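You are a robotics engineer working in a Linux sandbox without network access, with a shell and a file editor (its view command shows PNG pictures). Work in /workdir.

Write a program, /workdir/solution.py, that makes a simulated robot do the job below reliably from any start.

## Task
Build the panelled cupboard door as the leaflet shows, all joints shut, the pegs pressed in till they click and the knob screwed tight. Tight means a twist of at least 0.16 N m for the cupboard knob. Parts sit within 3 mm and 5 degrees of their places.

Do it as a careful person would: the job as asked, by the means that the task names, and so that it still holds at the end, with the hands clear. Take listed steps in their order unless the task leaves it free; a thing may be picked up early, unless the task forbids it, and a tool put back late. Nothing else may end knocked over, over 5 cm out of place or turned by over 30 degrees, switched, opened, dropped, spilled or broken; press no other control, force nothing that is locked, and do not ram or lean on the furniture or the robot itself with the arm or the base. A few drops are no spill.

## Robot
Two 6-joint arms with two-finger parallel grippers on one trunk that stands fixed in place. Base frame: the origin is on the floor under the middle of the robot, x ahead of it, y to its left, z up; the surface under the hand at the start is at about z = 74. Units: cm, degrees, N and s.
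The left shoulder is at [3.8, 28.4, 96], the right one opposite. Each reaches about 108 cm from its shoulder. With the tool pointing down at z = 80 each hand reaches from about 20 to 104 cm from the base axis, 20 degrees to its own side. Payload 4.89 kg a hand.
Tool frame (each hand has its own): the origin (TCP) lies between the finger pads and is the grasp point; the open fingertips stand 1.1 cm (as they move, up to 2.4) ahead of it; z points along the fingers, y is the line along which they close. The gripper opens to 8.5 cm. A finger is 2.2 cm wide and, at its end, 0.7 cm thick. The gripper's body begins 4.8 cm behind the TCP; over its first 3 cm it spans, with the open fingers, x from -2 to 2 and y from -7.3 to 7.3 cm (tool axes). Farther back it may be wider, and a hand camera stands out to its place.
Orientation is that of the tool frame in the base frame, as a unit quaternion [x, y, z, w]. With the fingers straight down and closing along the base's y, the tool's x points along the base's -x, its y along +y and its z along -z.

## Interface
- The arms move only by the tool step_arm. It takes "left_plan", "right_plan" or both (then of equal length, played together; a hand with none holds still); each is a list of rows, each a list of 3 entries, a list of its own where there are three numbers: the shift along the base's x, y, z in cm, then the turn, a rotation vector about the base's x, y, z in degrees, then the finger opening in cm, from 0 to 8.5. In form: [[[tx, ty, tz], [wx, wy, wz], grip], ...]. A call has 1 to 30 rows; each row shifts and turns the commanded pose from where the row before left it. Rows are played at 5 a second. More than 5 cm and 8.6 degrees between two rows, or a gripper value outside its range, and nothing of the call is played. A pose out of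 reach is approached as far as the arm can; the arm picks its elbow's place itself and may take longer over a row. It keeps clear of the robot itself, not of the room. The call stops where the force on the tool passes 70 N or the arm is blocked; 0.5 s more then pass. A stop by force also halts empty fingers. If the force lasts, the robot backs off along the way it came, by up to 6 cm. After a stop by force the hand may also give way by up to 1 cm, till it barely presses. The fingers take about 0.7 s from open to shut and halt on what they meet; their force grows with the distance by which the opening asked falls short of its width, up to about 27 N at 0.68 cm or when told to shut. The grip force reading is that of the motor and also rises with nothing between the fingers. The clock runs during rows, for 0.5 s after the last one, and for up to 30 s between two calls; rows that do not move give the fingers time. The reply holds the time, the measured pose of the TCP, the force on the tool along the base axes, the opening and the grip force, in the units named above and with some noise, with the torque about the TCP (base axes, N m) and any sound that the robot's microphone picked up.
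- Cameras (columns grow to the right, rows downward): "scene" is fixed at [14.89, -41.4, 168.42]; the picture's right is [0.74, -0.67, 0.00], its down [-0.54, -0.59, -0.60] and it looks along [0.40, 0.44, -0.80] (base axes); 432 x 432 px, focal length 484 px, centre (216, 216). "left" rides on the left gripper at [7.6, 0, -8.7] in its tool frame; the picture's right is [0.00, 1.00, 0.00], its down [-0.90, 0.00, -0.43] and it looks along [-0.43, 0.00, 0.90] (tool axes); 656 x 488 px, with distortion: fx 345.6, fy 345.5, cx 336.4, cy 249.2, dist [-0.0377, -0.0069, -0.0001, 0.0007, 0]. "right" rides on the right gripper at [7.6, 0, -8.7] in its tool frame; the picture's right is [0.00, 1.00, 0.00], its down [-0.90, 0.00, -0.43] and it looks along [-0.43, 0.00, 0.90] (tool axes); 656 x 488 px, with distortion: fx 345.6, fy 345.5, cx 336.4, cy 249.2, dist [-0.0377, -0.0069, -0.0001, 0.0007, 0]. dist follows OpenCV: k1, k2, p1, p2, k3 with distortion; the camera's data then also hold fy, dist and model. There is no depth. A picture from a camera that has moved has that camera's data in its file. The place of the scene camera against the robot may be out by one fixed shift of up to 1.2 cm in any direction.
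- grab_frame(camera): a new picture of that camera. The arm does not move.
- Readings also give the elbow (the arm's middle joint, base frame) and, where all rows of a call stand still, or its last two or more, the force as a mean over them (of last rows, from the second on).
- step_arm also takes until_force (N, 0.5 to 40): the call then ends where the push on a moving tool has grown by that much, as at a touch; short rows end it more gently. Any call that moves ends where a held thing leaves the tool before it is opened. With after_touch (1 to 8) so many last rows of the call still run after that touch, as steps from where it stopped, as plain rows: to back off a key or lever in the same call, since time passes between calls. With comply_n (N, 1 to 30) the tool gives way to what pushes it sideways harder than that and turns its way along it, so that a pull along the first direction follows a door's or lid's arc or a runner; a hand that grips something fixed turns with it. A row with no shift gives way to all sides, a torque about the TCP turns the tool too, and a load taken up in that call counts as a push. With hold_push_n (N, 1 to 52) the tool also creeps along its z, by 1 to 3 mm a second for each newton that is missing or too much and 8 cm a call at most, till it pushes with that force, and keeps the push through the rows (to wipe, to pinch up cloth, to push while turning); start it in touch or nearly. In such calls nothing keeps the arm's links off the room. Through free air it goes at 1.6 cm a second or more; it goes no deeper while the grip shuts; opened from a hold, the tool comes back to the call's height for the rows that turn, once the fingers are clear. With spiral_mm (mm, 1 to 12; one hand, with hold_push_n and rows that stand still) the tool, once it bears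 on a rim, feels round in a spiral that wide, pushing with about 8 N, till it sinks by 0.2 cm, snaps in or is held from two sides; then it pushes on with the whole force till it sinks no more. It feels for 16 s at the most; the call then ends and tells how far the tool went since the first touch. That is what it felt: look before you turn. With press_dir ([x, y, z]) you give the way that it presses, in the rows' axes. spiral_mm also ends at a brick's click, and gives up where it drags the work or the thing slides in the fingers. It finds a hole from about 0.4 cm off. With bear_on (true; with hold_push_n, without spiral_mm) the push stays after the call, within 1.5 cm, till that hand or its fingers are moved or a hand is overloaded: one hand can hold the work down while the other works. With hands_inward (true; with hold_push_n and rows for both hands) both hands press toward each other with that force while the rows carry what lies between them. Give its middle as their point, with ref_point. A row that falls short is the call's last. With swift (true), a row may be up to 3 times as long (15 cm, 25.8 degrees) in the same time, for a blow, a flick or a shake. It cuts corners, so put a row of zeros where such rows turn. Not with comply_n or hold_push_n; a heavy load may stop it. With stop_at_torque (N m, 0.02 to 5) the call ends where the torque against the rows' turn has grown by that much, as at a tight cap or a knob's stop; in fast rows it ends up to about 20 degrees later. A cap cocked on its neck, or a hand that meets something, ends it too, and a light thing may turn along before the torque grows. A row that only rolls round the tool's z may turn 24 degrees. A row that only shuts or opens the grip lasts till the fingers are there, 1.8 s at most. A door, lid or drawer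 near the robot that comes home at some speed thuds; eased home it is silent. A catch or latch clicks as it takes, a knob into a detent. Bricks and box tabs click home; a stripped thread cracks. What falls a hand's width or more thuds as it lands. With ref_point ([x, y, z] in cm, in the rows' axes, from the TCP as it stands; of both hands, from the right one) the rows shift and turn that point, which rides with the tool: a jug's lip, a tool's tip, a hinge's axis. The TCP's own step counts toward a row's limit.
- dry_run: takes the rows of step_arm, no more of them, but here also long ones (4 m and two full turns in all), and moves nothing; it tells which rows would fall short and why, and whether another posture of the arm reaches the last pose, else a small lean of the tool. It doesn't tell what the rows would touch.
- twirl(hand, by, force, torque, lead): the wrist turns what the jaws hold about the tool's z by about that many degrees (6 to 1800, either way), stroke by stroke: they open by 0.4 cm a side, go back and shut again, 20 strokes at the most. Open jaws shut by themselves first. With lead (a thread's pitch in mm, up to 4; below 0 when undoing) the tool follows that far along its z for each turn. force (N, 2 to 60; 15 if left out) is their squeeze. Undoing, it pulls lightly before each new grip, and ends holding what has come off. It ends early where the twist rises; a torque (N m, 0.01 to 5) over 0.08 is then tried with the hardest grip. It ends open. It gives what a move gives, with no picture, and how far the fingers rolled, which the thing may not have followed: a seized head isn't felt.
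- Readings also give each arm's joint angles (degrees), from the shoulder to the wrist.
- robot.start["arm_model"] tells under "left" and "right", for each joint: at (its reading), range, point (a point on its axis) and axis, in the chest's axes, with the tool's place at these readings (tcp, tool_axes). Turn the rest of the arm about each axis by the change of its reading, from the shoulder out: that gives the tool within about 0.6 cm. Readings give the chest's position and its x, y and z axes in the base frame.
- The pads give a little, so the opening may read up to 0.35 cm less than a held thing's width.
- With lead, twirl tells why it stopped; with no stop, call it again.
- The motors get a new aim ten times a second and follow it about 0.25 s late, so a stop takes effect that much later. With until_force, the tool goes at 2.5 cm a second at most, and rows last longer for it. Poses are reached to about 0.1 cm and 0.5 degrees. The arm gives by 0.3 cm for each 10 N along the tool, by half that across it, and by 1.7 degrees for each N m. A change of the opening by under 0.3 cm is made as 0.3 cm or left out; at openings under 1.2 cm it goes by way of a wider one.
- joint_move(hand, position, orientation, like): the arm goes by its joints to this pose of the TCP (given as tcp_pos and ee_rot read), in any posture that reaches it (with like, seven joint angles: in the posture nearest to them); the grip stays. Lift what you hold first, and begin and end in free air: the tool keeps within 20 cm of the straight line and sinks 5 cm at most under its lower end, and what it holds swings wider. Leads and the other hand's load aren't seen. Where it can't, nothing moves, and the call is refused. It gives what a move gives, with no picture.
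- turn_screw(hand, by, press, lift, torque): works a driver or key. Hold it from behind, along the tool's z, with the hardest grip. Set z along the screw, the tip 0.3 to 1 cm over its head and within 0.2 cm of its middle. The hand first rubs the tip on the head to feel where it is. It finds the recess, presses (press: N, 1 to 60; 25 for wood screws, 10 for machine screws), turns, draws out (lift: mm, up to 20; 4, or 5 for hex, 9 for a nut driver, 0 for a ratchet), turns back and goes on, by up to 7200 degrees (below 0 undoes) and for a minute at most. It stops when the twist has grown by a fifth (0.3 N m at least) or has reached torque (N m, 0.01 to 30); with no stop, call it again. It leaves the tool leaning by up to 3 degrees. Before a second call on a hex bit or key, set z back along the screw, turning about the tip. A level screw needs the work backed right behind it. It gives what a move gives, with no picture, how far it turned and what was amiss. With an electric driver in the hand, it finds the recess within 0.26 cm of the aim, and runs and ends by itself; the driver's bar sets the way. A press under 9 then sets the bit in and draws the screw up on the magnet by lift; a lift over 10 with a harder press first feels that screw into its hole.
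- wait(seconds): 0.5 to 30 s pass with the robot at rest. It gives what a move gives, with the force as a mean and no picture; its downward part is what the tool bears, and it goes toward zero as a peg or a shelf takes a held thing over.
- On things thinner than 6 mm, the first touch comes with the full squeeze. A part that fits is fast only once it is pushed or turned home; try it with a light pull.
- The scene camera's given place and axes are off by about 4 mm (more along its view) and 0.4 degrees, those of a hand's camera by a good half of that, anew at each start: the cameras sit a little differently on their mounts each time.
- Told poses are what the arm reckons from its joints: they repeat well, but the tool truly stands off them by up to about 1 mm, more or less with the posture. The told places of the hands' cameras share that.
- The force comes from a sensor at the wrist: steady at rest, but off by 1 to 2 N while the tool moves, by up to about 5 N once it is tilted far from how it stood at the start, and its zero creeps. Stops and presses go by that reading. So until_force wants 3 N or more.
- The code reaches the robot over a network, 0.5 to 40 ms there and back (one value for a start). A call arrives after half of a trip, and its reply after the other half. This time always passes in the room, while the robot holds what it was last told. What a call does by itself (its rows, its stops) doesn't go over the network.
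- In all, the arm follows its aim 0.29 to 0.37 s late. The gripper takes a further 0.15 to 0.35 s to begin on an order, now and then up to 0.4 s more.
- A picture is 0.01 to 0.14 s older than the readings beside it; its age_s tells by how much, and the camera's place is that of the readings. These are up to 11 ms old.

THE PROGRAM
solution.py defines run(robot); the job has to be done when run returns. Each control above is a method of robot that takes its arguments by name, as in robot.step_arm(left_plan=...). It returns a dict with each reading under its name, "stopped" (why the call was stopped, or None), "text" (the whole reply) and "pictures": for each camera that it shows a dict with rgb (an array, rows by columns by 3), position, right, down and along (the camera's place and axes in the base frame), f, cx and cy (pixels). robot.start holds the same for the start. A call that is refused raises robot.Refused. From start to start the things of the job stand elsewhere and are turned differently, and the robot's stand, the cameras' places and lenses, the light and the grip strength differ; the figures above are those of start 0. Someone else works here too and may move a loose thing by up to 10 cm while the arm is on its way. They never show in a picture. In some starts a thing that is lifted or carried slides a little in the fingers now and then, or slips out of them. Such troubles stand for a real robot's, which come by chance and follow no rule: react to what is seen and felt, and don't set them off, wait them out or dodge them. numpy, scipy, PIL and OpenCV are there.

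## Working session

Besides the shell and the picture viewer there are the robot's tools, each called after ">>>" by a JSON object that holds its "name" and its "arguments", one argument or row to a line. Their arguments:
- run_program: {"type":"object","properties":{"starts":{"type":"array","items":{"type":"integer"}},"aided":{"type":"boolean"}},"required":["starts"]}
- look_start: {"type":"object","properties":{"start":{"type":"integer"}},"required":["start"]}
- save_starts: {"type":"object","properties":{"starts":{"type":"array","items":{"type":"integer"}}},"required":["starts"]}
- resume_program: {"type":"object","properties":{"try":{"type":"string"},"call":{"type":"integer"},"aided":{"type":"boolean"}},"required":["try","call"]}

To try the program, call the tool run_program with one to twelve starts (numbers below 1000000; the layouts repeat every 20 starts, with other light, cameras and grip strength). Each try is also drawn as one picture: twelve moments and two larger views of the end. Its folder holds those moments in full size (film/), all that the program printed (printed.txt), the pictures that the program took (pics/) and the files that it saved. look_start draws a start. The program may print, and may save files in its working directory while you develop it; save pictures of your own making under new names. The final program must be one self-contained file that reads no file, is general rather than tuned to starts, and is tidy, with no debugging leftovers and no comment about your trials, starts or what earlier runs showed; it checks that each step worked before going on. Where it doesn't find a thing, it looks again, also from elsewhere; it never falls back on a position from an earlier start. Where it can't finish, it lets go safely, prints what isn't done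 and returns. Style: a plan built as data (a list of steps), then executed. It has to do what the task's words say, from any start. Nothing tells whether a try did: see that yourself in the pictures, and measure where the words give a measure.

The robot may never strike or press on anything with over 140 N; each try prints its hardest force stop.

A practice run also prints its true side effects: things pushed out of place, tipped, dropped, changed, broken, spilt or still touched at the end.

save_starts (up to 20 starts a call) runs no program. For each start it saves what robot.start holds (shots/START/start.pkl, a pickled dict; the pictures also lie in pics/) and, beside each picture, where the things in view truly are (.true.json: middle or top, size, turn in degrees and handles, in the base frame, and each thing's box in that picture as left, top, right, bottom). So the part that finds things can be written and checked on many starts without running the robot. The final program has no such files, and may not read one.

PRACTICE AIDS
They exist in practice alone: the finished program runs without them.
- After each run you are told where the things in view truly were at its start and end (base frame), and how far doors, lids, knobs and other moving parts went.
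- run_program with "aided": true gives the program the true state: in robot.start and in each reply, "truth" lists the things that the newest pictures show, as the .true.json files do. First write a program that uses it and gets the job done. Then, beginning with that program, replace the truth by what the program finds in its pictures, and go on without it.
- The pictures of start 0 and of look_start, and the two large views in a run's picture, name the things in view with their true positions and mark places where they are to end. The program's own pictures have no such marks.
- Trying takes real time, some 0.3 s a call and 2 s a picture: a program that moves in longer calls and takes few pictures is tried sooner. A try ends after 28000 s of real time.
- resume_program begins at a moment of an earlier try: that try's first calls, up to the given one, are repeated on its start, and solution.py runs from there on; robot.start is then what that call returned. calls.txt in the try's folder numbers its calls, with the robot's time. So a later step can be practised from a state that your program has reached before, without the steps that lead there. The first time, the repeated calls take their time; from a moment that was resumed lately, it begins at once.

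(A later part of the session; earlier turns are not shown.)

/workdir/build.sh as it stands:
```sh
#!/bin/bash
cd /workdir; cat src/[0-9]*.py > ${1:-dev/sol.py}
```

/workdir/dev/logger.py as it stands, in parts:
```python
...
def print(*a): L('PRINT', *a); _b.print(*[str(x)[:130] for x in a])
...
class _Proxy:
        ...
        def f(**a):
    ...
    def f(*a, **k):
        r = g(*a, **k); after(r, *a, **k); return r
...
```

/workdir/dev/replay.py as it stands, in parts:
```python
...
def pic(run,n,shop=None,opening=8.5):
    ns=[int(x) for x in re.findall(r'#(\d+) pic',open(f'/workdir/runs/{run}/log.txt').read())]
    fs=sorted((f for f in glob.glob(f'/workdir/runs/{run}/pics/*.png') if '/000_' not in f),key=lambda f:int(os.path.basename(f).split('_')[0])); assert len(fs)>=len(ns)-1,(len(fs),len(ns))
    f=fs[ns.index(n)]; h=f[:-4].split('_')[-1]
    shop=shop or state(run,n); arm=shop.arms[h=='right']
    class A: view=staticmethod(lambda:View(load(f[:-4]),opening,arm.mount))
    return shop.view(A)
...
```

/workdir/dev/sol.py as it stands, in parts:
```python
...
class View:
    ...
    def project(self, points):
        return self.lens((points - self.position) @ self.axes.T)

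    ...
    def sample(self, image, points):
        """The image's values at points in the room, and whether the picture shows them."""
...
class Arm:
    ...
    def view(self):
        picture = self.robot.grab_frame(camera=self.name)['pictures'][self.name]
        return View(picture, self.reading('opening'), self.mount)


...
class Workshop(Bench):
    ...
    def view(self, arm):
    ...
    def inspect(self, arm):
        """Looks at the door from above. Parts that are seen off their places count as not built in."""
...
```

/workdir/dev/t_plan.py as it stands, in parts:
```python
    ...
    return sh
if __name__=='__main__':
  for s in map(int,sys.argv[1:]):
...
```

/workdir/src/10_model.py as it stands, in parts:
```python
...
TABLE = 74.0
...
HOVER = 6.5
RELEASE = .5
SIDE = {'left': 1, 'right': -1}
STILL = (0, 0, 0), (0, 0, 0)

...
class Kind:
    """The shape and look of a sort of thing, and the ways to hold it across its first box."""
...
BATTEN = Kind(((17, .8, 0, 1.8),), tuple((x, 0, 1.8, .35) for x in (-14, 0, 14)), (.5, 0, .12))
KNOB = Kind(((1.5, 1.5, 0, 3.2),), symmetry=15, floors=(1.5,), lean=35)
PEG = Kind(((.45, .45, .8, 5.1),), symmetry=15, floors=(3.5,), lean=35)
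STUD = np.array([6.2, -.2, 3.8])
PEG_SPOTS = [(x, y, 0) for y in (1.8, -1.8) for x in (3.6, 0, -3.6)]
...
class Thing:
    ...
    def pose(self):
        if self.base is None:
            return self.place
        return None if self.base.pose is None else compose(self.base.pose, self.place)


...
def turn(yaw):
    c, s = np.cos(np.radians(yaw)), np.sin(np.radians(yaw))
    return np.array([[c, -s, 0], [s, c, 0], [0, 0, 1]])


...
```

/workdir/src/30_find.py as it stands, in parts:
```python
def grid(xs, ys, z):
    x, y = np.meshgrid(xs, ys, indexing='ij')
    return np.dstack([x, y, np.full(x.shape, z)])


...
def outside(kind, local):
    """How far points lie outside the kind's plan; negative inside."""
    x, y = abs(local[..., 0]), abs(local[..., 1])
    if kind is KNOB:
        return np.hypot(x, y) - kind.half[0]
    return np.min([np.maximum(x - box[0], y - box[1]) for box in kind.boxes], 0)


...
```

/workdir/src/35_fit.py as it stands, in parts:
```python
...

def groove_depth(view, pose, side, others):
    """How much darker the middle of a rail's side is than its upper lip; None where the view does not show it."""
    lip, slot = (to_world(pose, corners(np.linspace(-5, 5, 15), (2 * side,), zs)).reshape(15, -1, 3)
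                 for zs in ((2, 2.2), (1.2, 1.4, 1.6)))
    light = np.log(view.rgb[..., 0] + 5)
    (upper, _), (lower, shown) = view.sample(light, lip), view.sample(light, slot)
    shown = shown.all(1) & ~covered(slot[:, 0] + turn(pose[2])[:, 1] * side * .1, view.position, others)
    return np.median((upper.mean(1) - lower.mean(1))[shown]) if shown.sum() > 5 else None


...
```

View /workdir/view/a.png

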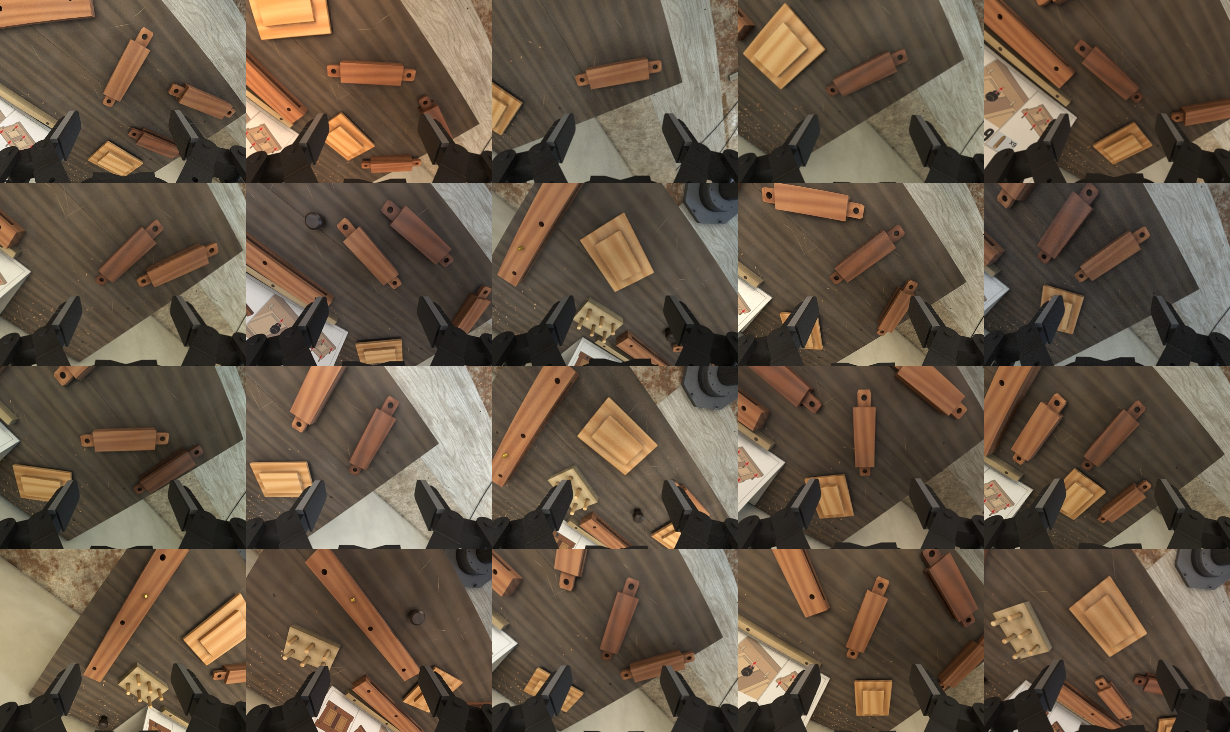

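>>> {"name": "run_program", "arguments": {
  "starts": [0,1,2,4,6,9,12,16],
  "aided": true
}}

```text
start 0: the program ran to its end; ended at 255 s after 154 calls; force stops 0; side effects: none; picture: runs/020_start0/film.png
truly, at the start (base frame, cm): hinge stile middle [66.2, 3.6, 75.3], turned -44.0 degrees; knob stile middle [77.8, -35.7, 75.9], turned 172.0 degrees; end rail middle [53.2, 44.4, 75.3], turned -160.0 degrees; dark middle rail middle [68.7, 46.4, 75.3], turned 14.0 degrees; end rail middle [60.1, 26.5, 75.3], turned 104.0 degrees; raised panel middle [82.0, 42.6, 75.3], turned -178.0 degrees; raised panel middle [57.3, -20.9, 75.3], turned -111.0 degrees; joint peg middle [71.5, -14.1, 76.9], turned -99.0 degrees; joint peg middle [70.9, -17.6, 76.9], turned -99.0 degrees; joint peg middle [70.3, -21.2, 76.9], turned -99.0 degrees; joint peg middle [75.1, -14.7, 76.9], turned -99.0 degrees; joint peg middle [74.5, -18.2, 76.9], turned -99.0 degrees; joint peg middle [73.9, -21.8, 76.9], turned -99.0 degrees; cupboard knob middle [91.9, -24.3, 75.6], turned -133.0 degrees; joint peg block middle [72.7, -17.9, 75.0], turned -99.0 degrees; door leaflet middle [93.7, 2.4, 87.3], turned -93.0 degrees
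truly, at the end (base frame, cm): hinge stile middle [66.2, 3.6, 75.3], turned -44.0 degrees; knob stile middle [77.9, -35.8, 75.9], turned 172.0 degrees; end rail middle [53.2, 44.4, 75.3], turned -160.0 degrees; dark middle rail middle [68.7, 46.4, 75.3], turned 14.0 degrees; end rail middle [60.1, 26.5, 75.3], turned 104.0 degrees; raised panel middle [82.0, 42.6, 75.3], turned -178.0 degrees; raised panel middle [57.3, -20.9, 75.3], turned -111.0 degrees; joint peg middle [71.5, -14.1, 76.9], turned -99.0 degrees; joint peg middle [71.1, -17.5, 77.0], turned -96.0 degrees; joint peg middle [70.3, -21.2, 76.9], turned -99.0 degrees; joint peg middle [54.4, -32.2, 76.1], turned -102.0 degrees; joint peg middle [74.5, -18.2, 76.9], turned -99.0 degrees; joint peg middle [73.9, -21.8, 76.9], turned -99.0 degrees; cupboard knob middle [85.4, -21.3, 75.4], turned 151.0 degrees
The door is built.

start 1: the program ran to its end; ended at 123 s after 76 calls; force stops 0; side effects: none; picture: runs/020_start1/film.png
truly, at the start (base frame, cm): hinge stile middle [82.0, 13.3, 75.3], turned -97.0 degrees; knob stile middle [84.2, -28.5, 75.9], turned 9.0 degrees; end rail middle [63.6, 32.1, 75.3], turned -135.0 degrees; dark middle rail middle [60.4, 52.5, 75.3], turned 171.0 degrees; end rail middle [77.8, 56.7, 75.3], turned -128.0 degrees; raised panel middle [80.7, 40.9, 75.3], turned 175.0 degrees; raised panel middle [66.5, 14.0, 75.3], turned 52.0 degrees; joint peg middle [64.3, -3.7, 76.9], turned -68.0 degrees; joint peg middle [65.7, -7.1, 76.9], turned -68.0 degrees; joint peg middle [67.1, -10.4, 76.9], turned -68.0 degrees; joint peg middle [67.7, -2.4, 76.9], turned -68.0 degrees; joint peg middle [69.0, -5.7, 76.9], turned -68.0 degrees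; joint peg middle [70.4, -9.0, 76.9], turned -68.0 degrees; cupboard knob middle [62.1, -22.5, 75.6], turned 146.0 degrees; joint peg block middle [67.4, -6.4, 75.0], turned -68.0 degrees
truly, at the end (base frame, cm): hinge stile middle [82.0, 13.3, 75.3], turned -97.0 degrees; knob stile middle [84.2, -28.5, 75.9], turned 9.0 degrees; end rail middle [63.6, 32.1, 75.3], turned -135.0 degrees; dark middle rail middle [60.4, 52.5, 75.3], turned 171.0 degrees; end rail middle [77.8, 56.7, 75.3], turned -128.0 degrees; raised panel middle [80.7, 40.9, 75.3], turned 175.0 degrees; raised panel middle [66.5, 14.0, 75.3], turned 52.0 degrees; joint peg middle [65.7, -7.1, 76.9], turned -68.0 degrees; joint peg middle [67.1, -10.4, 76.9], turned -68.0 degrees; joint peg middle [69.0, -5.7, 76.9], turned -68.0 degrees; joint peg middle [70.4, -9.0, 76.9], turned -68.0 degrees; cupboard knob middle [67.0, -24.6, 75.6], turned 147.0 degrees
exp: the knob is not seen where it lay
Not done: exp

start 2: the program ran to its end; ended at 221 s after 144 calls; force stops 0; side effects: none; picture: runs/020_start2/film.png
truly, at the start (base frame, cm): hinge stile middle [68.0, -0.1, 75.3], turned -91.0 degrees; knob stile middle [57.0, -43.2, 75.9], turned -178.0 degrees; end rail middle [53.5, 2.8, 75.3], turned 144.0 degrees; dark middle rail middle [46.0, 22.6, 75.3], turned 33.0 degrees; end rail middle [48.7, 43.6, 75.3], turned -104.0 degrees; raised panel middle [80.0, 38.8, 75.3], turned -68.0 degrees; raised panel middle [49.2, -24.0, 75.3], turned -81.0 degrees; joint peg middle [69.0, -22.3, 76.9], turned -113.0 degrees; joint peg middle [67.5, -25.6, 76.9], turned -113.0 degrees; joint peg middle [66.1, -28.9, 76.9], turned -113.0 degrees; joint peg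 middle [72.3, -23.7, 76.9], turned -113.0 degrees; joint peg middle [70.9, -27.0, 76.9], turned -113.0 degrees; joint peg middle [69.4, -30.3, 76.9], turned -113.0 degrees; cupboard knob middle [46.2, -9.6, 75.6], turned 9.0 degrees; joint peg block middle [69.2, -26.3, 75.0], turned -113.0 degrees; door leaflet middle [84.6, 3.1, 87.3], turned -90.0 degrees
truly, at the end (base frame, cm): hinge stile middle [68.0, -0.1, 75.3], turned -91.0 degrees; knob stile middle [57.0, -43.2, 75.9], turned -178.0 degrees; end rail middle [53.5, 2.8, 75.3], turned 144.0 degrees; dark middle rail middle [46.0, 22.6, 75.3], turned 33.0 degrees; end rail middle [48.7, 43.6, 75.3], turned -104.0 degrees; raised panel middle [80.0, 38.8, 75.3], turned -68.0 degrees; raised panel middle [49.2, -24.0, 75.3], turned -81.0 degrees; joint peg middle [69.0, -22.3, 76.9], turned -113.0 degrees; joint peg middle [67.7, -26.0, 76.9], turned -126.0 degrees; joint peg middle [66.1, -28.9, 76.9], turned -113.0 degrees; joint peg middle [66.4, -34.8, 74.5], turned -147.0 degrees; joint peg middle [70.9, -27.0, 76.9], turned -113.0 degrees; joint peg middle [69.4, -30.3, 76.9], turned -113.0 degrees; cupboard knob middle [61.1, -24.5, 75.5], turned 0.0 degrees; joint peg block middle [69.2, -26.3, 75.0], turned -113.0 degrees
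The door is built.

start 4: the program ran to its end; ended at 230 s after 142 calls; force stops 0; side effects: none; picture: runs/020_start4/film.png
truly, at the start (base frame, cm): hinge stile middle [77.8, 9.7, 75.3], turned -91.0 degrees; knob stile middle [71.5, -27.9, 75.9], turned 10.0 degrees; end rail middle [62.5, 15.1, 75.3], turned 71.0 degrees; dark middle rail middle [70.4, 30.6, 75.3], turned 4.0 degrees; end rail middle [59.8, 53.5, 75.3], turned -122.0 degrees; raised panel middle [82.0, 47.5, 75.3], turned -97.0 degrees; raised panel middle [64.4, -1.9, 75.3], turned 78.0 degrees; joint peg middle [68.6, -12.4, 76.9], turned -86.0 degrees; joint peg middle [68.9, -16.0, 76.9], turned -86.0 degrees; joint peg middle [69.2, -19.5, 76.9], turned -86.0 degrees; joint peg middle [72.2, -12.1, 76.9], turned -86.0 degrees; joint peg middle [72.5, -15.7, 76.9], turned -86.0 degrees; joint peg middle [72.7, -19.3, 76.9], turned -86.0 degrees; cupboard knob middle [53.6, -17.3, 75.6], turned 33.0 degrees; joint peg block middle [70.7, -15.8, 75.0], turned -86.0 degrees
truly, at the end (base frame, cm): hinge stile middle [77.8, 9.7, 75.3], turned -91.0 degrees; knob stile middle [71.5, -27.9, 75.9], turned 10.0 degrees; end rail middle [62.5, 15.1, 75.3], turned 71.0 degrees; dark middle rail middle [70.4, 30.6, 75.3], turned 4.0 degrees; end rail middle [59.8, 53.5, 75.3], turned -122.0 degrees; raised panel middle [82.0, 47.5, 75.3], turned -97.0 degrees; raised panel middle [64.4, -1.9, 75.3], turned 78.0 degrees; joint peg middle [68.6, -12.4, 76.9], turned -86.0 degrees; joint peg middle [68.9, -15.9, 76.9], turned -86.0 degrees; joint peg middle [58.6, -21.4, 76.2], turned -83.0 degrees; joint peg middle [72.2, -12.1, 76.9], turned -86.0 degrees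; joint peg middle [69.5, -17.3, 76.5], turned 119.0 degrees; joint peg middle [72.7, -19.3, 76.9], turned -86.0 degrees; cupboard knob middle [52.4, -20.4, 75.5], turned 150.0 degrees
The door is built.

start 6: the program ran to its end; ended at 229 s after 144 calls; force stops 0; side effects: none; picture: runs/020_start6/film.png
truly, at the start (base frame, cm): hinge stile middle [78.4, 8.8, 75.3], turned -92.0 degrees; knob stile middle [70.0, -26.2, 75.9], turned -176.0 degrees; end rail middle [63.0, 24.7, 75.3], turned 171.0 degrees; dark middle rail middle [54.0, 28.8, 75.3], turned -176.0 degrees; end rail middle [58.5, 53.5, 75.3], turned -62.0 degrees; raised panel middle [83.8, 45.9, 75.3], turned 49.0 degrees; raised panel middle [56.7, -1.2, 75.3], turned 149.0 degrees; joint peg middle [73.4, -11.2, 76.9], turned -92.0 degrees; joint peg middle [73.3, -14.8, 76.9], turned -92.0 degrees; joint peg middle [73.2, -18.4, 76.9], turned -92.0 degrees; joint peg middle [77.0, -11.3, 76.9], turned -92.0 degrees; joint peg middle [76.9, -14.9, 76.9], turned -92.0 degrees; joint peg middle [76.8, -18.5, 76.9], turned -92.0 degrees; cupboard knob middle [64.5, 12.5, 75.6], turned -179.0 degrees; joint peg block middle [75.1, -14.9, 75.0], turned -92.0 degrees; door leaflet middle [94.3, 13.3, 87.3], turned -88.0 degrees
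truly, at the end (base frame, cm): hinge stile middle [78.4, 8.8, 75.3], turned -92.0 degrees; knob stile middle [70.0, -26.2, 75.9], turned -176.0 degrees; end rail middle [63.0, 24.7, 75.3], turned 171.0 degrees; dark middle rail middle [54.0, 28.8, 75.3], turned -176.0 degrees; end rail middle [58.5, 53.5, 75.3], turned -62.0 degrees; raised panel middle [83.8, 45.9, 75.3], turned 49.0 degrees; raised panel middle [56.7, -1.2, 75.3], turned 149.0 degrees; joint peg middle [73.4, -11.2, 76.9], turned -92.0 degrees; joint peg middle [73.2, -14.8, 76.9], turned -90.0 degrees; joint peg middle [73.2, -18.4, 76.9], turned -92.0 degrees; joint peg middle [60.2, -15.4, 76.2], turned -92.0 degrees; joint peg middle [76.9, -14.9, 76.9], turned -92.0 degrees; joint peg middle [76.8, -18.5, 76.9], turned -92.0 degrees; cupboard knob middle [70.5, 31.9, 75.5], turned 180.0 degrees
The door is built.

start 9: the program ran to its end; ended at 211 s after 130 calls; force stops 0; side effects: none; picture: runs/020_start9/film.png
truly, at the start (base frame, cm): hinge stile middle [83.9, 6.4, 75.3], turned -90.0 degrees; knob stile middle [82.5, -35.0, 75.9], turned -166.0 degrees; end rail middle [64.8, 16.0, 75.3], turned 95.0 degrees; dark middle rail middle [67.4, 26.9, 75.3], turned 101.0 degrees; end rail middle [64.1, 36.5, 75.3], turned -92.0 degrees; raised panel middle [83.2, 40.5, 75.3], turned -56.0 degrees; raised panel middle [63.0, -7.1, 75.3], turned 74.0 degrees; joint peg middle [75.3, -13.3, 76.9], turned -91.0 degrees; joint peg middle [75.2, -16.9, 76.9], turned -91.0 degrees; joint peg middle [75.2, -20.5, 76.9], turned -91.0 degrees; joint peg middle [78.9, -13.4, 76.9], turned -91.0 degrees; joint peg middle [78.8, -17.0, 76.9], turned -91.0 degrees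; joint peg middle [78.8, -20.6, 76.9], turned -91.0 degrees; cupboard knob middle [74.4, -4.3, 75.6], turned 1.0 degrees; joint peg block middle [77.0, -17.0, 75.0], turned -91.0 degrees
truly, at the end (base frame, cm): hinge stile middle [83.9, 6.4, 75.3], turned -90.0 degrees; knob stile middle [82.5, -35.0, 75.9], turned -166.0 degrees; end rail middle [64.8, 16.0, 75.3], turned 95.0 degrees; dark middle rail middle [67.4, 26.9, 75.3], turned 101.0 degrees; end rail middle [64.1, 36.5, 75.3], turned -92.0 degrees; raised panel middle [83.2, 40.5, 75.3], turned -56.0 degrees; raised panel middle [63.0, -7.1, 75.3], turned 74.0 degrees; joint peg middle [75.3, -13.3, 76.9], turned -91.0 degrees; joint peg middle [75.5, -17.1, 77.0], turned -81.0 degrees; joint peg middle [75.2, -20.5, 76.9], turned -91.0 degrees; joint peg middle [63.5, -19.0, 76.1], turned -89.0 degrees; joint peg middle [78.8, -17.0, 76.9], turned -91.0 degrees; joint peg middle [78.8, -20.6, 76.9], turned -91.0 degrees; cupboard knob middle [77.6, 0.7, 75.6], turned -78.0 degrees
The door is built.

start 12: the program ran to its end; ended at 196 s after 129 calls; force stops 0; side effects: none; picture: runs/020_start12/film.png
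truly, at the start (base frame, cm): hinge stile middle [88.6, 2.9, 75.3], turned -93.0 degrees; knob stile middle [79.7, -37.5, 75.9], turned -173.0 degrees; end rail middle [63.2, 1.4, 75.3], turned 4.0 degrees; dark middle rail middle [66.8, 29.5, 75.3], turned -69.0 degrees; end rail middle [92.1, 39.1, 75.3], turned -115.0 degrees; raised panel middle [72.9, 11.6, 75.3], turned -176.0 degrees; raised panel middle [66.5, -23.8, 75.3], turned -173.0 degrees; joint peg middle [82.0, -17.3, 76.9], turned -105.0 degrees; joint peg middle [81.1, -20.7, 76.9], turned -105.0 degrees; joint peg middle [80.2, -24.2, 76.9], turned -105.0 degrees; joint peg middle [85.5, -18.2, 76.9], turned -105.0 degrees; joint peg middle [84.6, -21.7, 76.9], turned -105.0 degrees; joint peg middle [83.7, -25.1, 76.9], turned -105.0 degrees; cupboard knob middle [76.0, -4.4, 75.6], turned 108.0 degrees; joint peg block middle [82.8, -21.2, 75.0], turned -105.0 degrees
truly, at the end (base frame, cm): hinge stile middle [88.6, 2.9, 75.3], turned -93.0 degrees; knob stile middle [79.7, -37.5, 75.9], turned -173.0 degrees; end rail middle [63.2, 1.4, 75.3], turned 4.0 degrees; dark middle rail middle [66.8, 29.5, 75.3], turned -69.0 degrees; end rail middle [92.1, 39.1, 75.3], turned -115.0 degrees; raised panel middle [72.9, 11.6, 75.3], turned -176.0 degrees; raised panel middle [66.5, -23.8, 75.3], turned -173.0 degrees; joint peg middle [82.0, -17.3, 76.9], turned -105.0 degrees; joint peg middle [81.0, -20.7, 76.9], turned -100.0 degrees; joint peg middle [77.0, -18.1, 74.5], turned 170.0 degrees; joint peg middle [84.6, -21.7, 76.9], turned -105.0 degrees; cupboard knob middle [75.8, -22.8, 75.6], turned -113.0 degrees
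The door is built.

start 16: the program ran to its end; ended at 228 s after 142 calls; force stops 0; side effects: none; picture: runs/020_start16/film.png
truly, at the start (base frame, cm): hinge stile middle [83.1, -0.2, 75.3], turned -93.0 degrees; knob stile middle [69.6, -24.6, 75.9], turned 86.0 degrees; end rail middle [64.2, 16.2, 75.3], turned 45.0 degrees; dark middle rail middle [64.6, 31.5, 75.3], turned -107.0 degrees; end rail middle [62.3, 43.3, 75.3], turned -103.0 degrees; raised panel middle [83.1, 34.1, 75.3], turned 7.0 degrees; raised panel middle [70.3, -0.1, 75.3], turned -72.0 degrees; joint peg middle [80.8, -26.7, 76.9], turned -69.0 degrees; joint peg middle [82.1, -30.0, 76.9], turned -69.0 degrees; joint peg middle [83.4, -33.4, 76.9], turned -69.0 degrees; joint peg middle [84.2, -25.4, 76.9], turned -69.0 degrees; joint peg middle [85.4, -28.7, 76.9], turned -69.0 degrees; joint peg middle [86.7, -32.1, 76.9], turned -69.0 degrees; cupboard knob middle [62.2, -20.4, 75.6], turned 131.0 degrees; joint peg block middle [83.8, -29.4, 75.0], turned -69.0 degrees
truly, at the end (base frame, cm): hinge stile middle [83.1, -0.2, 75.3], turned -93.0 degrees; knob stile middle [69.6, -24.6, 75.9], turned 86.0 degrees; end rail middle [64.2, 16.2, 75.3], turned 45.0 degrees; dark middle rail middle [64.6, 31.5, 75.3], turned -107.0 degrees; end rail middle [62.3, 43.3, 75.3], turned -103.0 degrees; raised panel middle [83.1, 34.1, 75.3], turned 7.0 degrees; raised panel middle [70.3, -0.1, 75.3], turned -72.0 degrees; joint peg middle [78.7, -40.5, 76.1], turned -67.0 degrees; joint peg middle [86.7, -32.1, 76.9], turned -69.0 degrees; cupboard knob middle [55.4, -24.2, 75.5], turned 150.0 degrees
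The door is built.
```

```bash
cd /workdir && for s in 0 1 2 4 6 9 12 16; do echo "== $s"; sed -n '/STEP exp/,$p' runs/020_start$s/log.txt | grep -E 'TRUTH|LAY|lowered|TROUBLE|PRINT|knob \[' | grep -v measure | sed 's/cupboard //; s/joint //g' | cut -c1-200; done
```

```text
== 0
 129.1 LAY 11.80757153337439 [91.9, -24.3, 30.0] [85.83, -26.17, 270.0]
 158.3 lowered 1.532878159964909
 165.2 TRUTH top [85.83, -26.17] [('knob', [85.4, -21.3, 75.4], 151.0, 70)]
 173.4 TRUTH top [85.4, -21.3] [('knob', [85.4, -21.3, 75.4], 151.0, 70)]
 183.8 TRUTH top [85.4, -21.3] [('knob', [85.4, -21.3, 75.4], 151.0, 70)]
 195.0 TRUTH hover [('knob', [85.4, -21.3, 75.4], 151.0, 70)]
 212.2 TRUTH top [70.88, -17.58] [('peg', [71.1, -17.5, 77.0], -96.0, 10), ('knob', [85.4, -21.3, 75.4], 151.0, 70)]
 229.0 TRUTH top [54.33, -32.17] [('peg', [71.1, -17.5, 77.0], -96.0, 10), ('peg', [54.4, -32.2, 76.1], -102.0, 0), ('knob', [85.4, -21.3, 75.4], 151.0, 70)]
 249.5 knob [84.78, -21.02, 0.0] 0.5085144835492553 
 255.1 PRINT The door is built.
== 1
 117.3 TRUTH top [62.05, -22.45] [('knob', [62.1, -22.5, 75.6], 146.0, 0)]
 118.6 PRINT exp: the knob is not seen where it lay
 122.6 PRINT Not done: exp
== 2
 115.5 TRUTH top [46.13, -9.6] [('knob', [46.2, -9.6, 75.6], 9.0, 0)]
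 131.4 TRUTH top [46.13, -9.6] [('knob', [46.2, -9.7, 75.6], 9.0, 0)]
 131.4 LAY 8.024046263329108 [46.2, -9.7, 30.0] [60.83, -24.0, 90.0]
 151.3 lowered 0.0628781599649102
 157.7 TRUTH top [60.83, -24.0] [('knob', [61.1, -24.5, 75.5], 0.0, 90)]
 159.8 TRUTH top [61.1, -24.5] [('knob', [61.1, -24.5, 75.5], 0.0, 90)]
 163.0 TRUTH top [61.1, -24.5] [('knob', [61.1, -24.5, 75.5], 0.0, 90)]
 165.1 TRUTH hover [('knob', [61.1, -24.5, 75.5], 0.0, 90)]
 178.8 TRUTH top [67.53, -25.65] [('peg', [67.7, -26.0, 76.9], -126.0, 18), ('knob', [61.1, -24.5, 75.5], 0.0, 90)]
 194.5 TRUTH top [60.83, -25.5] [('peg', [67.7, -26.0, 76.9], -126.0, 18), ('peg', [66.4, -34.8, 74.5], -147.0, 90), ('knob', [61.1, -24.5, 75.5], 0.0, 90)]
 214.6 knob [60.78, -23.55, 0.0] 0.4979341427419296 err [-0.32, 0.95] 0.0 tilt 90
 220.5 PRINT The door is built.
== 4
 120.2 TRUTH top [53.62, -17.25] [('knob', [53.6, -17.3, 75.6], 33.0, 0)]
 135.0 TRUTH top [53.62, -17.25] [('knob', [53.6, -17.3, 75.6], 27.0, 0)]
 135.0 LAY 2.5648008227156796 [53.6, -17.3, 15.0] [52.67, -20.0, 60.0]
 156.0 lowered 0.0028781599649079226
 162.5 TRUTH top [52.67, -20.0] [('knob', [52.4, -20.4, 75.5], 150.0, 90)]
 164.7 TRUTH top [52.4, -20.4] [('knob', [52.4, -20.4, 75.5], 150.0, 90)]
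 167.9 TRUTH top [52.4, -20.4] [('knob', [52.4, -20.4, 75.5], 150.0, 90)]
 170.5 TRUTH hover [('knob', [52.4, -20.4, 75.5], 150.0, 90)]
 186.2 TRUTH top [72.54, -15.76] [('peg', [69.5, -17.3, 76.5], 119.0, 90), ('knob', [52.4, -20.4, 75.5], 150.0, 90)]
 203.0 TRUTH top [58.67, -21.5] [('peg', [58.6, -21.4, 76.2], -83.0, 0), ('peg', [69.5, -17.3, 76.5], 119.0, 90), ('knob', [52.4, -20.4, 75.5], 150.0, 90)]
 223.8 knob [52.67, -19.55, 0.0] 0.5179074795670487 err [0.27, 0.85] 0.0 tilt 90
 229.9 PRINT The door is built.
== 6
 116.0 TRUTH top [64.53, 12.45] [('knob', [64.5, 12.5, 75.6], -179.0, 0)]
 131.1 TRUTH top [64.53, 12.45] [('knob', [64.5, 12.5, 75.6], 165.0, 0)]
 131.1 LAY 5.108505494134928 [64.5, 12.5, 345.0] [70.83, 32.5, 90.0]
 151.6 lowered 0.12287815996491247
 158.1 TRUTH top [70.83, 32.5] [('knob', [70.5, 31.9, 75.5], 180.0, 90)]
 160.3 TRUTH top [70.5, 31.9] [('knob', [70.5, 31.9, 75.5], 180.0, 90)]
 163.5 TRUTH top [70.5, 31.9] [('knob', [70.5, 31.9, 75.5], 180.0, 90)]
 165.7 TRUTH hover [('knob', [70.5, 31.9, 75.5], 180.0, 90)]
 185.4 TRUTH top [73.23, -14.88] [('knob', [70.5, 31.9, 75.5], 180.0, 90)]
 201.9 TRUTH top [60.33, -15.5] [('peg', [60.2, -15.4, 76.2], -92.0, 0), ('knob', [70.5, 31.9, 75.5], 180.0, 90)]
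 222.6 knob [70.08, 31.9, 0.0] 0.5094203430101389 err [-0.42, 0.0] 0.0 tilt 90
 228.6 PRINT The door is built.
== 9
 121.1 TRUTH top [74.23, -4.33] [('knob', [74.4, -4.3, 75.6], 1.0, 0)]
 134.5 TRUTH top [74.23, -4.33] [('knob', [77.6, 0.7, 75.6], -78.0, 180)]
 142.9 TRUTH top [77.6, 0.7] [('knob', [77.6, 0.7, 75.6], -78.0, 180)]
 146.1 TRUTH top [77.6, 0.7] [('knob', [77.6, 0.7, 75.6], -78.0, 180)]
 147.9 TRUTH hover [('knob', [77.6, 0.7, 75.6], -78.0, 180)]
 168.7 TRUTH top [75.11, -16.96] [('peg', [75.5, -17.1, 77.0], -81.0, 15), ('knob', [77.6, 0.7, 75.6], -78.0, 180)]
 185.0 TRUTH top [63.33, -19.0] [('peg', [75.5, -17.1, 77.0], -81.0, 15), ('peg', [63.5, -19.0, 76.1], -89.0, 0), ('knob', [77.6, 0.7, 75.6], -78.0, 180)]
 205.4 TROUBLE the knob is not found 0.4433389020736304
 211.3 PRINT The door is built.
== 12
 118.1 TRUTH top [75.87, -4.48] [('knob', [76.0, -4.4, 75.6], 108.0, 0)]
 131.8 TRUTH top [75.87, -4.48] [('knob', [75.8, -22.8, 75.6], -113.0, 180)]
 133.9 TRUTH top [75.8, -22.8] [('knob', [75.8, -22.8, 75.6], -113.0, 180)]
 137.1 TRUTH top [75.8, -22.8] [('knob', [75.8, -22.8, 75.6], -113.0, 180)]
 139.2 TRUTH hover [('knob', [75.8, -22.8, 75.6], -113.0, 180)]
 154.1 TRUTH top [81.14, -20.87] [('knob', [75.8, -22.8, 75.6], -113.0, 180)]
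 169.1 TRUTH top [76.17, -21.0] [('peg', [77.0, -18.1, 74.5], 170.0, 90), ('knob', [75.8, -22.8, 75.6], -113.0, 180)]
 189.5 knob [75.27, -22.3, 0.0] 0.4807195634798611 err [-0.53, 0.5] -0.0 tilt 180
 195.5 PRINT The door is built.
== 16
 118.9 TRUTH top [62.17, -20.35] [('knob', [62.2, -20.4, 75.6], 131.0, 0)]
 133.4 TRUTH top [62.17, -20.35] [('knob', [62.2, -20.4, 75.6], 136.0, 0)]
 133.4 LAY 3.1716427098947473 [62.2, -20.4, 15.0] [56.17, -24.0, 60.0]
 154.0 lowered 0.07287815996491531
 160.5 TRUTH top [56.17, -24.0] [('knob', [55.4, -24.2, 75.5], 150.0, 90)]
 162.6 TRUTH top [55.4, -24.2] [('knob', [55.4, -24.2, 75.5], 150.0, 90)]
 165.8 TRUTH top [55.4, -24.2] [('knob', [55.4, -24.2, 75.5], 150.0, 90)]
 168.0 TRUTH hover [('knob', [55.4, -24.2, 75.5], 150.0, 90)]
 184.3 TRUTH top [85.44, -28.79] [('peg', [91.3, -26.4, 74.5], 115.0, 90), ('knob', [55.4, -24.2, 75.5], 150.0, 90)]
 200.8 TRUTH top [78.67, -40.5] [('peg', [78.7, -40.5, 76.1], -67.0, 0), ('peg', [91.3, -26.4, 74.5], 115.0, 90), ('knob', [55.4, -24.2, 75.5], 150.0, 90)]
 222.4 knob [55.17, -23.25, 0.0] 0.5318183561338193 err [-0.23, 0.95] 0.0 tilt 90
 228.4 PRINT The door is built.
```

```bash
cd /workdir/dev && cat > t_lie_data.py <<'E'
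from replay import *
import ast
def cases():
    out=[]
    for s in (0,1,2,4,6,9,12,16):
        run=f'020_start{s}'; lines=open(f'/workdir/runs/{run}/log.txt').read().split('\n')
        for i,l in enumerate(lines):
            if 'TRUTH' in l:
                n=int(re.findall(r'#(\d+) pic',lines[i-1])[0]); T=ast.literal_eval(l[l.index("[('"):]) if "[('" in l else []
                out.append((run,n,'hover' if 'hover' in l else 'top',T))
    return out
if __name__=='__main__':
    ims=[]
    for run,n,tag,T in cases():
        v=pic(run,n)
        for name,c,yaw,tilt in T:
            if name!='cupboard knob': continue
            u=v.project(np.array([c]))[0]
            if not(60<u[0]<596 and 50<u[1]<330): continue
            im=cv2.getRectSubPix(v.rgb[:,:,::-1].astype(np.uint8),(110,110),tuple(map(float,u)))
            im=cv2.resize(np.clip(im*2.,0,255).astype(np.uint8),(165,165),interpolation=cv2.INTER_CUBIC)
            cv2.putText(im,f'{run[9:]} {n} {tag[0]} {tilt}',(2,12),0,.45,(0,255,0)); ims.append(im)
    ims+=[ims[0]*0]*(-len(ims)%9)
    cv2.imwrite('/workdir/view/a.png',np.vstack([np.hstack(ims[i:i+9]) for i in range(0,len(ims),9)]))
E
python3 t_lie_data.py
```

```text
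(no output)
```

View /workdir/view/a.png

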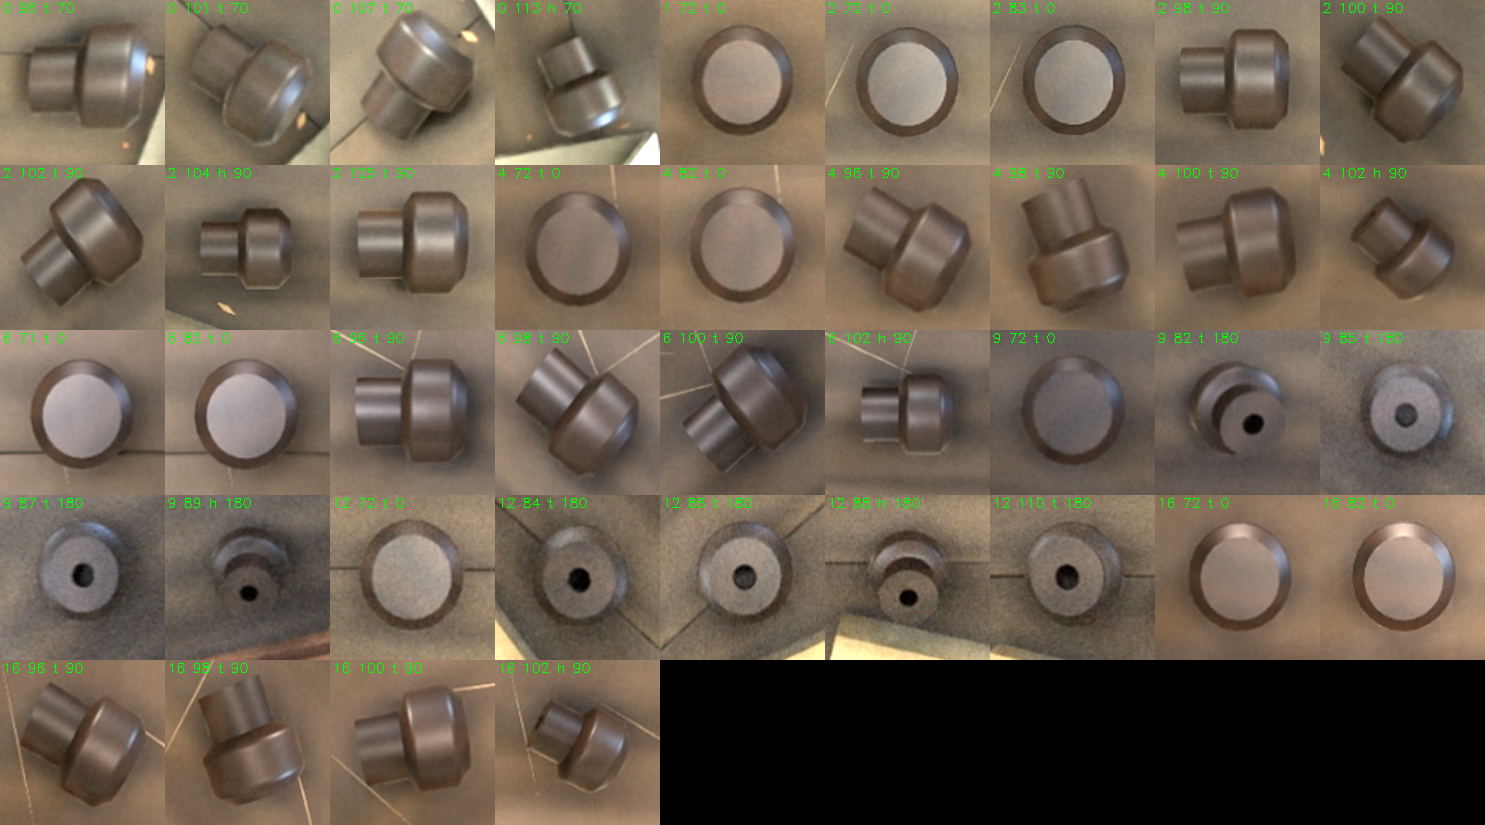

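```bash
cd /workdir && python3 - <<'E'
p='src/10_model.py'; s=open(p).read()
s=s.replace("""KNOB = Kind(((1.5, 1.5, 0, 3.2),), symmetry=15, floors=(1.5,), lean=35)
PEG = Kind(((.45, .45, .8, 5.1),), symmetry=15, floors=(3.5,), lean=35)
""","""KNOB = Kind(((1.5, 1.5, 0, 3.2),), symmetry=ROUND, floors=(1.5,), lean=35)
UPENDED_KNOB = replace(KNOB, floors=(.4,))
LYING_KNOB = Kind(((1.6, 1.5, 0, 2.9),), floors=(.4,), shifts=(-.6,))  # its head toward -x
SEATED_KNOB = Kind(((1.5, 1.5, 0, 6.5),), symmetry=ROUND, floors=(4.5,), lean=0)
PEG = Kind(((.45, .45, .8, 5.1),), symmetry=ROUND, floors=(3.5,), lean=35)
""")
s=s.replace("RELEASE = .5\n","RELEASE = .5\nROUND = 15\n")
open(p,'w').write(s)
p='src/30_find.py'; s=open(p).read()
s=s.replace("    if kind is KNOB:\n        return np.hypot","    if kind.symmetry == ROUND:\n        return np.hypot")
open(p,'w').write(s)
p='src/35_fit.py'; s=open(p).read()
s=s.replace('''def groove_depth(''','''def knob_attitude(view, near):
    """How the knob rests, by a picture taken straight above it: a score up to 1, its kind and its pose."""
    def ring(radius, height):
        return [turn(angle)[:, 0] * radius + (0, 0, height) for angle in range(0, 361, 20)]

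    flank = np.array([(1.6, 0, 2), (1.6, 1, 1.5), (.2, 1, 1.5), (0, 1.47, 1.5), (-1.2, 1.47, 1.5), (-1.6, 1.1, 1.5), (-1.6, 0, 2.4)])
    found = []
    for kind, lines in ((KNOB, (ring(1.1, 3.2), ring(1.47, 2.8))), (UPENDED_KNOB, (ring(.3, 3.2), ring(.95, 3.2))),
                        (LYING_KNOB, (flank, flank * (1, -1, 1)))):
        points, ways = [], []
        for a, b in (pair for line in lines for pair in zip(line, line[1:])):
            count = int(np.linalg.norm(b - a) / .3) + 1
            points += [a + (b - a) * (i + .5) / count for i in range(count)]
            ways += [np.cross(b - a, (0, 0, .07)) / np.linalg.norm((b - a)[:2])] * count
        places = grid(*(np.arange(-2, 2, .08) + near[:2, None]), TABLE).reshape(-1, 1, 3)
        for yaw in range(0, kind.symmetry, 8):
            one, other = (view.sample(view.log, places + (points + side * np.array(ways)) @ turn(yaw).T)[0] for side in (1, -1))
            sharp = np.tanh(np.linalg.norm(one - other, axis=-1) / .15)
            scores = sharp.mean(1) - sharp.std(1) / 2
            found.append((scores.max(), kind, np.append(places[scores.argmax(), 0, :2], yaw)))
    return max(found, key=lambda option: option[0])


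def groove_depth(''')
open(p,'w').write(s)
E
./build.sh; cd dev; cat > t_att.py <<'E'
from t_lie_data import *
import inspect,time
src=inspect.getsource(sol.knob_attitude).replace("return max(found, key=lambda option: option[0])","return [max((f for f in found if f[1] is k),key=lambda o:o[0]) for k in (KNOB,UPENDED_KNOB,LYING_KNOB)]")
exec(src)
for run,n,tag,T in cases():
    v=pic(run,n)
    for name,c,yaw,tilt in T:
        if name!='cupboard knob' or tag!='top' or np.hypot(*(v.position[:2]-c[:2]))>3: continue
        t=time.time(); r=knob_attitude(v,np.array(c)+(.43,-.61,0)); b=max(r,key=lambda o:o[0])
        e=knob_attitude(v,np.array(c)+(-6,0,0))
        print(run[9:],n,tilt,yaw,np.array([x[0] for x in r]),b[2]-(*c[:2],0),'empty',np.array([x[0] for x in e]),round(time.time()-t,1))
E
OMP_NUM_THREADS=1 python3 t_att.py
```

```text
0 107 70 151.0 [0.6  0.67 0.79] [  0.03  -0.05 280.  ] empty [0.17 0.18 0.19] 2.0
1 72 0 146.0 [0.96 0.42 0.68] [-0.05 -0.05  8.  ] empty [0.13 0.11 0.15] 2.3
2 72 0 9.0 [0.99 0.46 0.65] [-0.05 -0.05  8.  ] empty [0.12 0.12 0.13] 1.6
2 83 0 9.0 [0.97 0.44 0.64] [-0.13  0.03  0.  ] empty [0.13 0.14 0.15] 1.7
2 98 90 0.0 [0.66 0.78 0.81] [ -0.05  -0.05 272.  ] empty [0.4  0.46 0.4 ] 1.7
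2 100 90 0.0 [0.7  0.76 0.81] [ -0.05  -0.05 272.  ] empty [0.43 0.63 0.48] 1.7
2 102 90 0.0 [0.66 0.77 0.84] [ -0.05  -0.05 272.  ] empty [0.38 0.54 0.42] 1.8
2 125 90 0.0 [0.67 0.82 0.81] [-0.69  0.43  0.  ] empty [0.29 0.27 0.3 ] 1.7
4 72 0 33.0 [0.87 0.41 0.62] [0.11 0.03 8.  ] empty [0.12 0.13 0.17] 1.7
4 82 0 27.0 [0.86 0.4  0.64] [-0.05  0.03  8.  ] empty [0.12 0.12 0.17] 1.6
4 96 90 150.0 [0.64 0.67 0.88] [  0.03  -0.05 240.  ] empty [0.09 0.09 0.15] 1.6
4 98 90 150.0 [0.64 0.64 0.79] [ -0.05   0.03 240.  ] empty [0.48 0.46 0.53] 1.6
4 100 90 150.0 [0.65 0.66 0.83] [  0.03  -0.05 240.  ] empty [0.47 0.55 0.53] 1.6
6 71 0 -179.0 [0.94 0.5  0.76] [ 0.03 -0.05  0.  ] empty [0.16 0.13 0.17] 1.6
6 82 0 165.0 [0.97 0.49 0.75] [ 0.03 -0.05  0.  ] empty [0.17 0.12 0.17] 1.6
6 96 90 180.0 [0.73 0.77 0.82] [ -0.05  -0.05 272.  ] empty [0.2  0.18 0.25] 1.6
6 98 90 180.0 [0.74 0.77 0.83] [ -0.05  -0.05 272.  ] empty [0.63 0.67 0.64] 1.6
6 100 90 180.0 [0.73 0.75 0.75] [ -0.05  -0.05 272.  ] empty [0.68 0.7  0.7 ] 1.6
9 72 0 1.0 [0.88 0.43 0.61] [-0.05  0.03  0.  ] empty [0.61 0.68 0.7 ] 1.6
9 85 180 -78.0 [0.71 0.91 0.62] [-0.13  0.11  0.  ] empty [0.27 0.36 0.35] 1.6
9 87 180 -78.0 [0.69 0.81 0.6 ] [-0.13  0.11  0.  ] empty [0.36 0.33 0.48] 1.6
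12 72 0 108.0 [0.93 0.47 0.67] [-0.13 -0.05  0.  ] empty [0.26 0.24 0.28] 1.6
12 84 180 -113.0 [0.75 0.83 0.65] [-0.05  0.03  0.  ] empty [0.46 0.64 0.53] 1.6
12 86 180 -113.0 [0.79 0.82 0.65] [0.03 0.11 0.  ] empty [0.47 0.56 0.53] 1.6
12 110 180 -113.0 [0.73 0.86 0.61] [-0.05  0.03  0.  ] empty [0.33 0.37 0.37] 1.5
16 72 0 131.0 [0.91 0.41 0.63] [0.03 0.03 0.  ] empty [0.13 0.13 0.14] 1.5
16 82 0 136.0 [0.89 0.38 0.62] [-0.05  0.03  8.  ] empty [0.14 0.13 0.14] 1.5
16 96 90 150.0 [0.6  0.72 0.84] [  0.03  -0.05 240.  ] empty [0.13 0.12 0.15] 1.6
16 98 90 150.0 [0.58 0.67 0.77] [  0.03  -0.05 240.  ] empty [0.55 0.65 0.66] 1.7
16 100 90 150.0 [0.6  0.69 0.83] [  0.03  -0.05 240.  ] empty [0.6  0.67 0.66] 2.0
```

```bash
cd /workdir && python3 - <<'E'
p='src/35_fit.py'; s=open(p).read()
old=s[s.index("        places = grid(*(np.arange(-2, 2, .08)"):s.index("            found.append((scores.max(), kind")]
new='''        places = grid(*(np.arange(-2, 2, .08) + near[:2, None]), TABLE).reshape(-1, 1, 3)
        for yaw in range(0, kind.symmetry, 8):
            spots, across = places + points @ turn(yaw).T, ways @ turn(yaw).T
            scores = (change(spots, across) - change(spots, np.cross(across, (0, 0, 1)))).mean(1)
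'''
s=s.replace(old,new)
s=s.replace('''    flank = np.array(''','''    def change(spots, steps):
        return np.tanh(np.linalg.norm(view.sample(view.log, spots + steps)[0] - view.sample(view.log, spots - steps)[0], axis=-1) / .2)

    flank = np.array(''')
open(p,'w').write(s)
E
./build.sh; cd dev; OMP_NUM_THREADS=1 python3 t_att.py
```

```text
0 107 70 151.0 [0.19 0.29 0.4 ] [  0.03  -0.05 280.  ] empty [0.07 0.07 0.19] 3.0
1 72 0 146.0 [0.61 0.23 0.29] [-0.13 -0.05  8.  ] empty [0.06 0.05 0.1 ] 4.0
2 72 0 9.0 [0.61 0.2  0.31] [-0.05 -0.05  0.  ] empty [0.05 0.06 0.09] 2.9
2 83 0 9.0 [0.6  0.21 0.29] [-0.13  0.03  0.  ] empty [0.04 0.06 0.1 ] 4.4
2 98 90 0.0 [0.23 0.28 0.44] [ -0.05  -0.05 272.  ] empty [0.14 0.18 0.25] 2.9
2 100 90 0.0 [0.23 0.29 0.37] [ -0.13  -0.05 272.  ] empty [0.15 0.13 0.25] 4.0
2 102 90 0.0 [0.23 0.27 0.44] [ -0.13  -0.05 272.  ] empty [0.15 0.14 0.26] 2.8
2 125 90 0.0 [0.2  0.32 0.43] [ -0.05  -0.21 264.  ] empty [0.13 0.12 0.24] 4.0
4 72 0 33.0 [0.54 0.22 0.28] [ 0.03 -0.05  8.  ] empty [0.08 0.08 0.19] 3.1
4 82 0 27.0 [0.55 0.23 0.27] [-0.05 -0.05  8.  ] empty [0.09 0.09 0.2 ] 4.4
4 96 90 150.0 [0.25 0.25 0.56] [  0.03  -0.05 240.  ] empty [0.04 0.03 0.11] 3.0
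4 98 90 150.0 [0.27 0.26 0.45] [ -0.05  -0.13 240.  ] empty [0.18 0.14 0.24] 4.4
4 100 90 150.0 [0.26 0.26 0.48] [  0.03  -0.05 240.  ] empty [0.11 0.13 0.27] 3.0
6 71 0 -179.0 [0.53 0.22 0.3 ] [0.03 0.03 8.  ] empty [0.06 0.05 0.1 ] 2.9
6 82 0 165.0 [0.57 0.21 0.29] [ 0.03 -0.05  8.  ] empty [0.07 0.05 0.1 ] 4.3
6 96 90 180.0 [0.31 0.3  0.4 ] [ -0.05  -0.05 272.  ] empty [0.13 0.09 0.21] 2.9
6 98 90 180.0 [0.3  0.29 0.42] [ -0.05  -0.05 272.  ] empty [0.27 0.24 0.31] 4.1
6 100 90 180.0 [0.3  0.28 0.33] [ -0.05  -0.05 272.  ] empty [0.2  0.2  0.27] 3.0
9 72 0 1.0 [0.53 0.2  0.27] [-0.13  0.03  8.  ] empty [0.17 0.2  0.33] 3.0
9 85 180 -78.0 [0.36 0.55 0.27] [-0.13  0.11  8.  ] empty [0.1  0.13 0.19] 3.1
9 87 180 -78.0 [0.35 0.46 0.24] [-0.05  0.11  8.  ] empty [0.17 0.13 0.26] 4.3
12 72 0 108.0 [0.56 0.22 0.29] [-0.05 -0.05  8.  ] empty [0.1  0.1  0.19] 4.2
12 84 180 -113.0 [0.34 0.44 0.26] [-0.05  0.03  0.  ] empty [0.15 0.13 0.27] 4.5
12 86 180 -113.0 [0.42 0.48 0.27] [0.03 0.11 0.  ] empty [0.16 0.12 0.27] 3.1
12 110 180 -113.0 [0.37 0.5  0.26] [-0.05  0.03  0.  ] empty [0.09 0.08 0.17] 4.4
16 72 0 131.0 [0.52 0.2  0.31] [0.03 0.11 8.  ] empty [0.05 0.05 0.09] 2.9
16 82 0 136.0 [0.51 0.2  0.29] [0.03 0.03 8.  ] empty [0.05 0.04 0.08] 4.1
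16 96 90 150.0 [0.19 0.3  0.42] [  0.03  -0.05 240.  ] empty [0.04 0.03 0.1 ] 3.0
16 98 90 150.0 [0.19 0.24 0.37] [  0.03  -0.05 240.  ] empty [0.16 0.21 0.34] 2.9
16 100 90 150.0 [0.2  0.28 0.52] [  0.03  -0.05 240.  ] empty [0.17 0.19 0.26] 3.7
```

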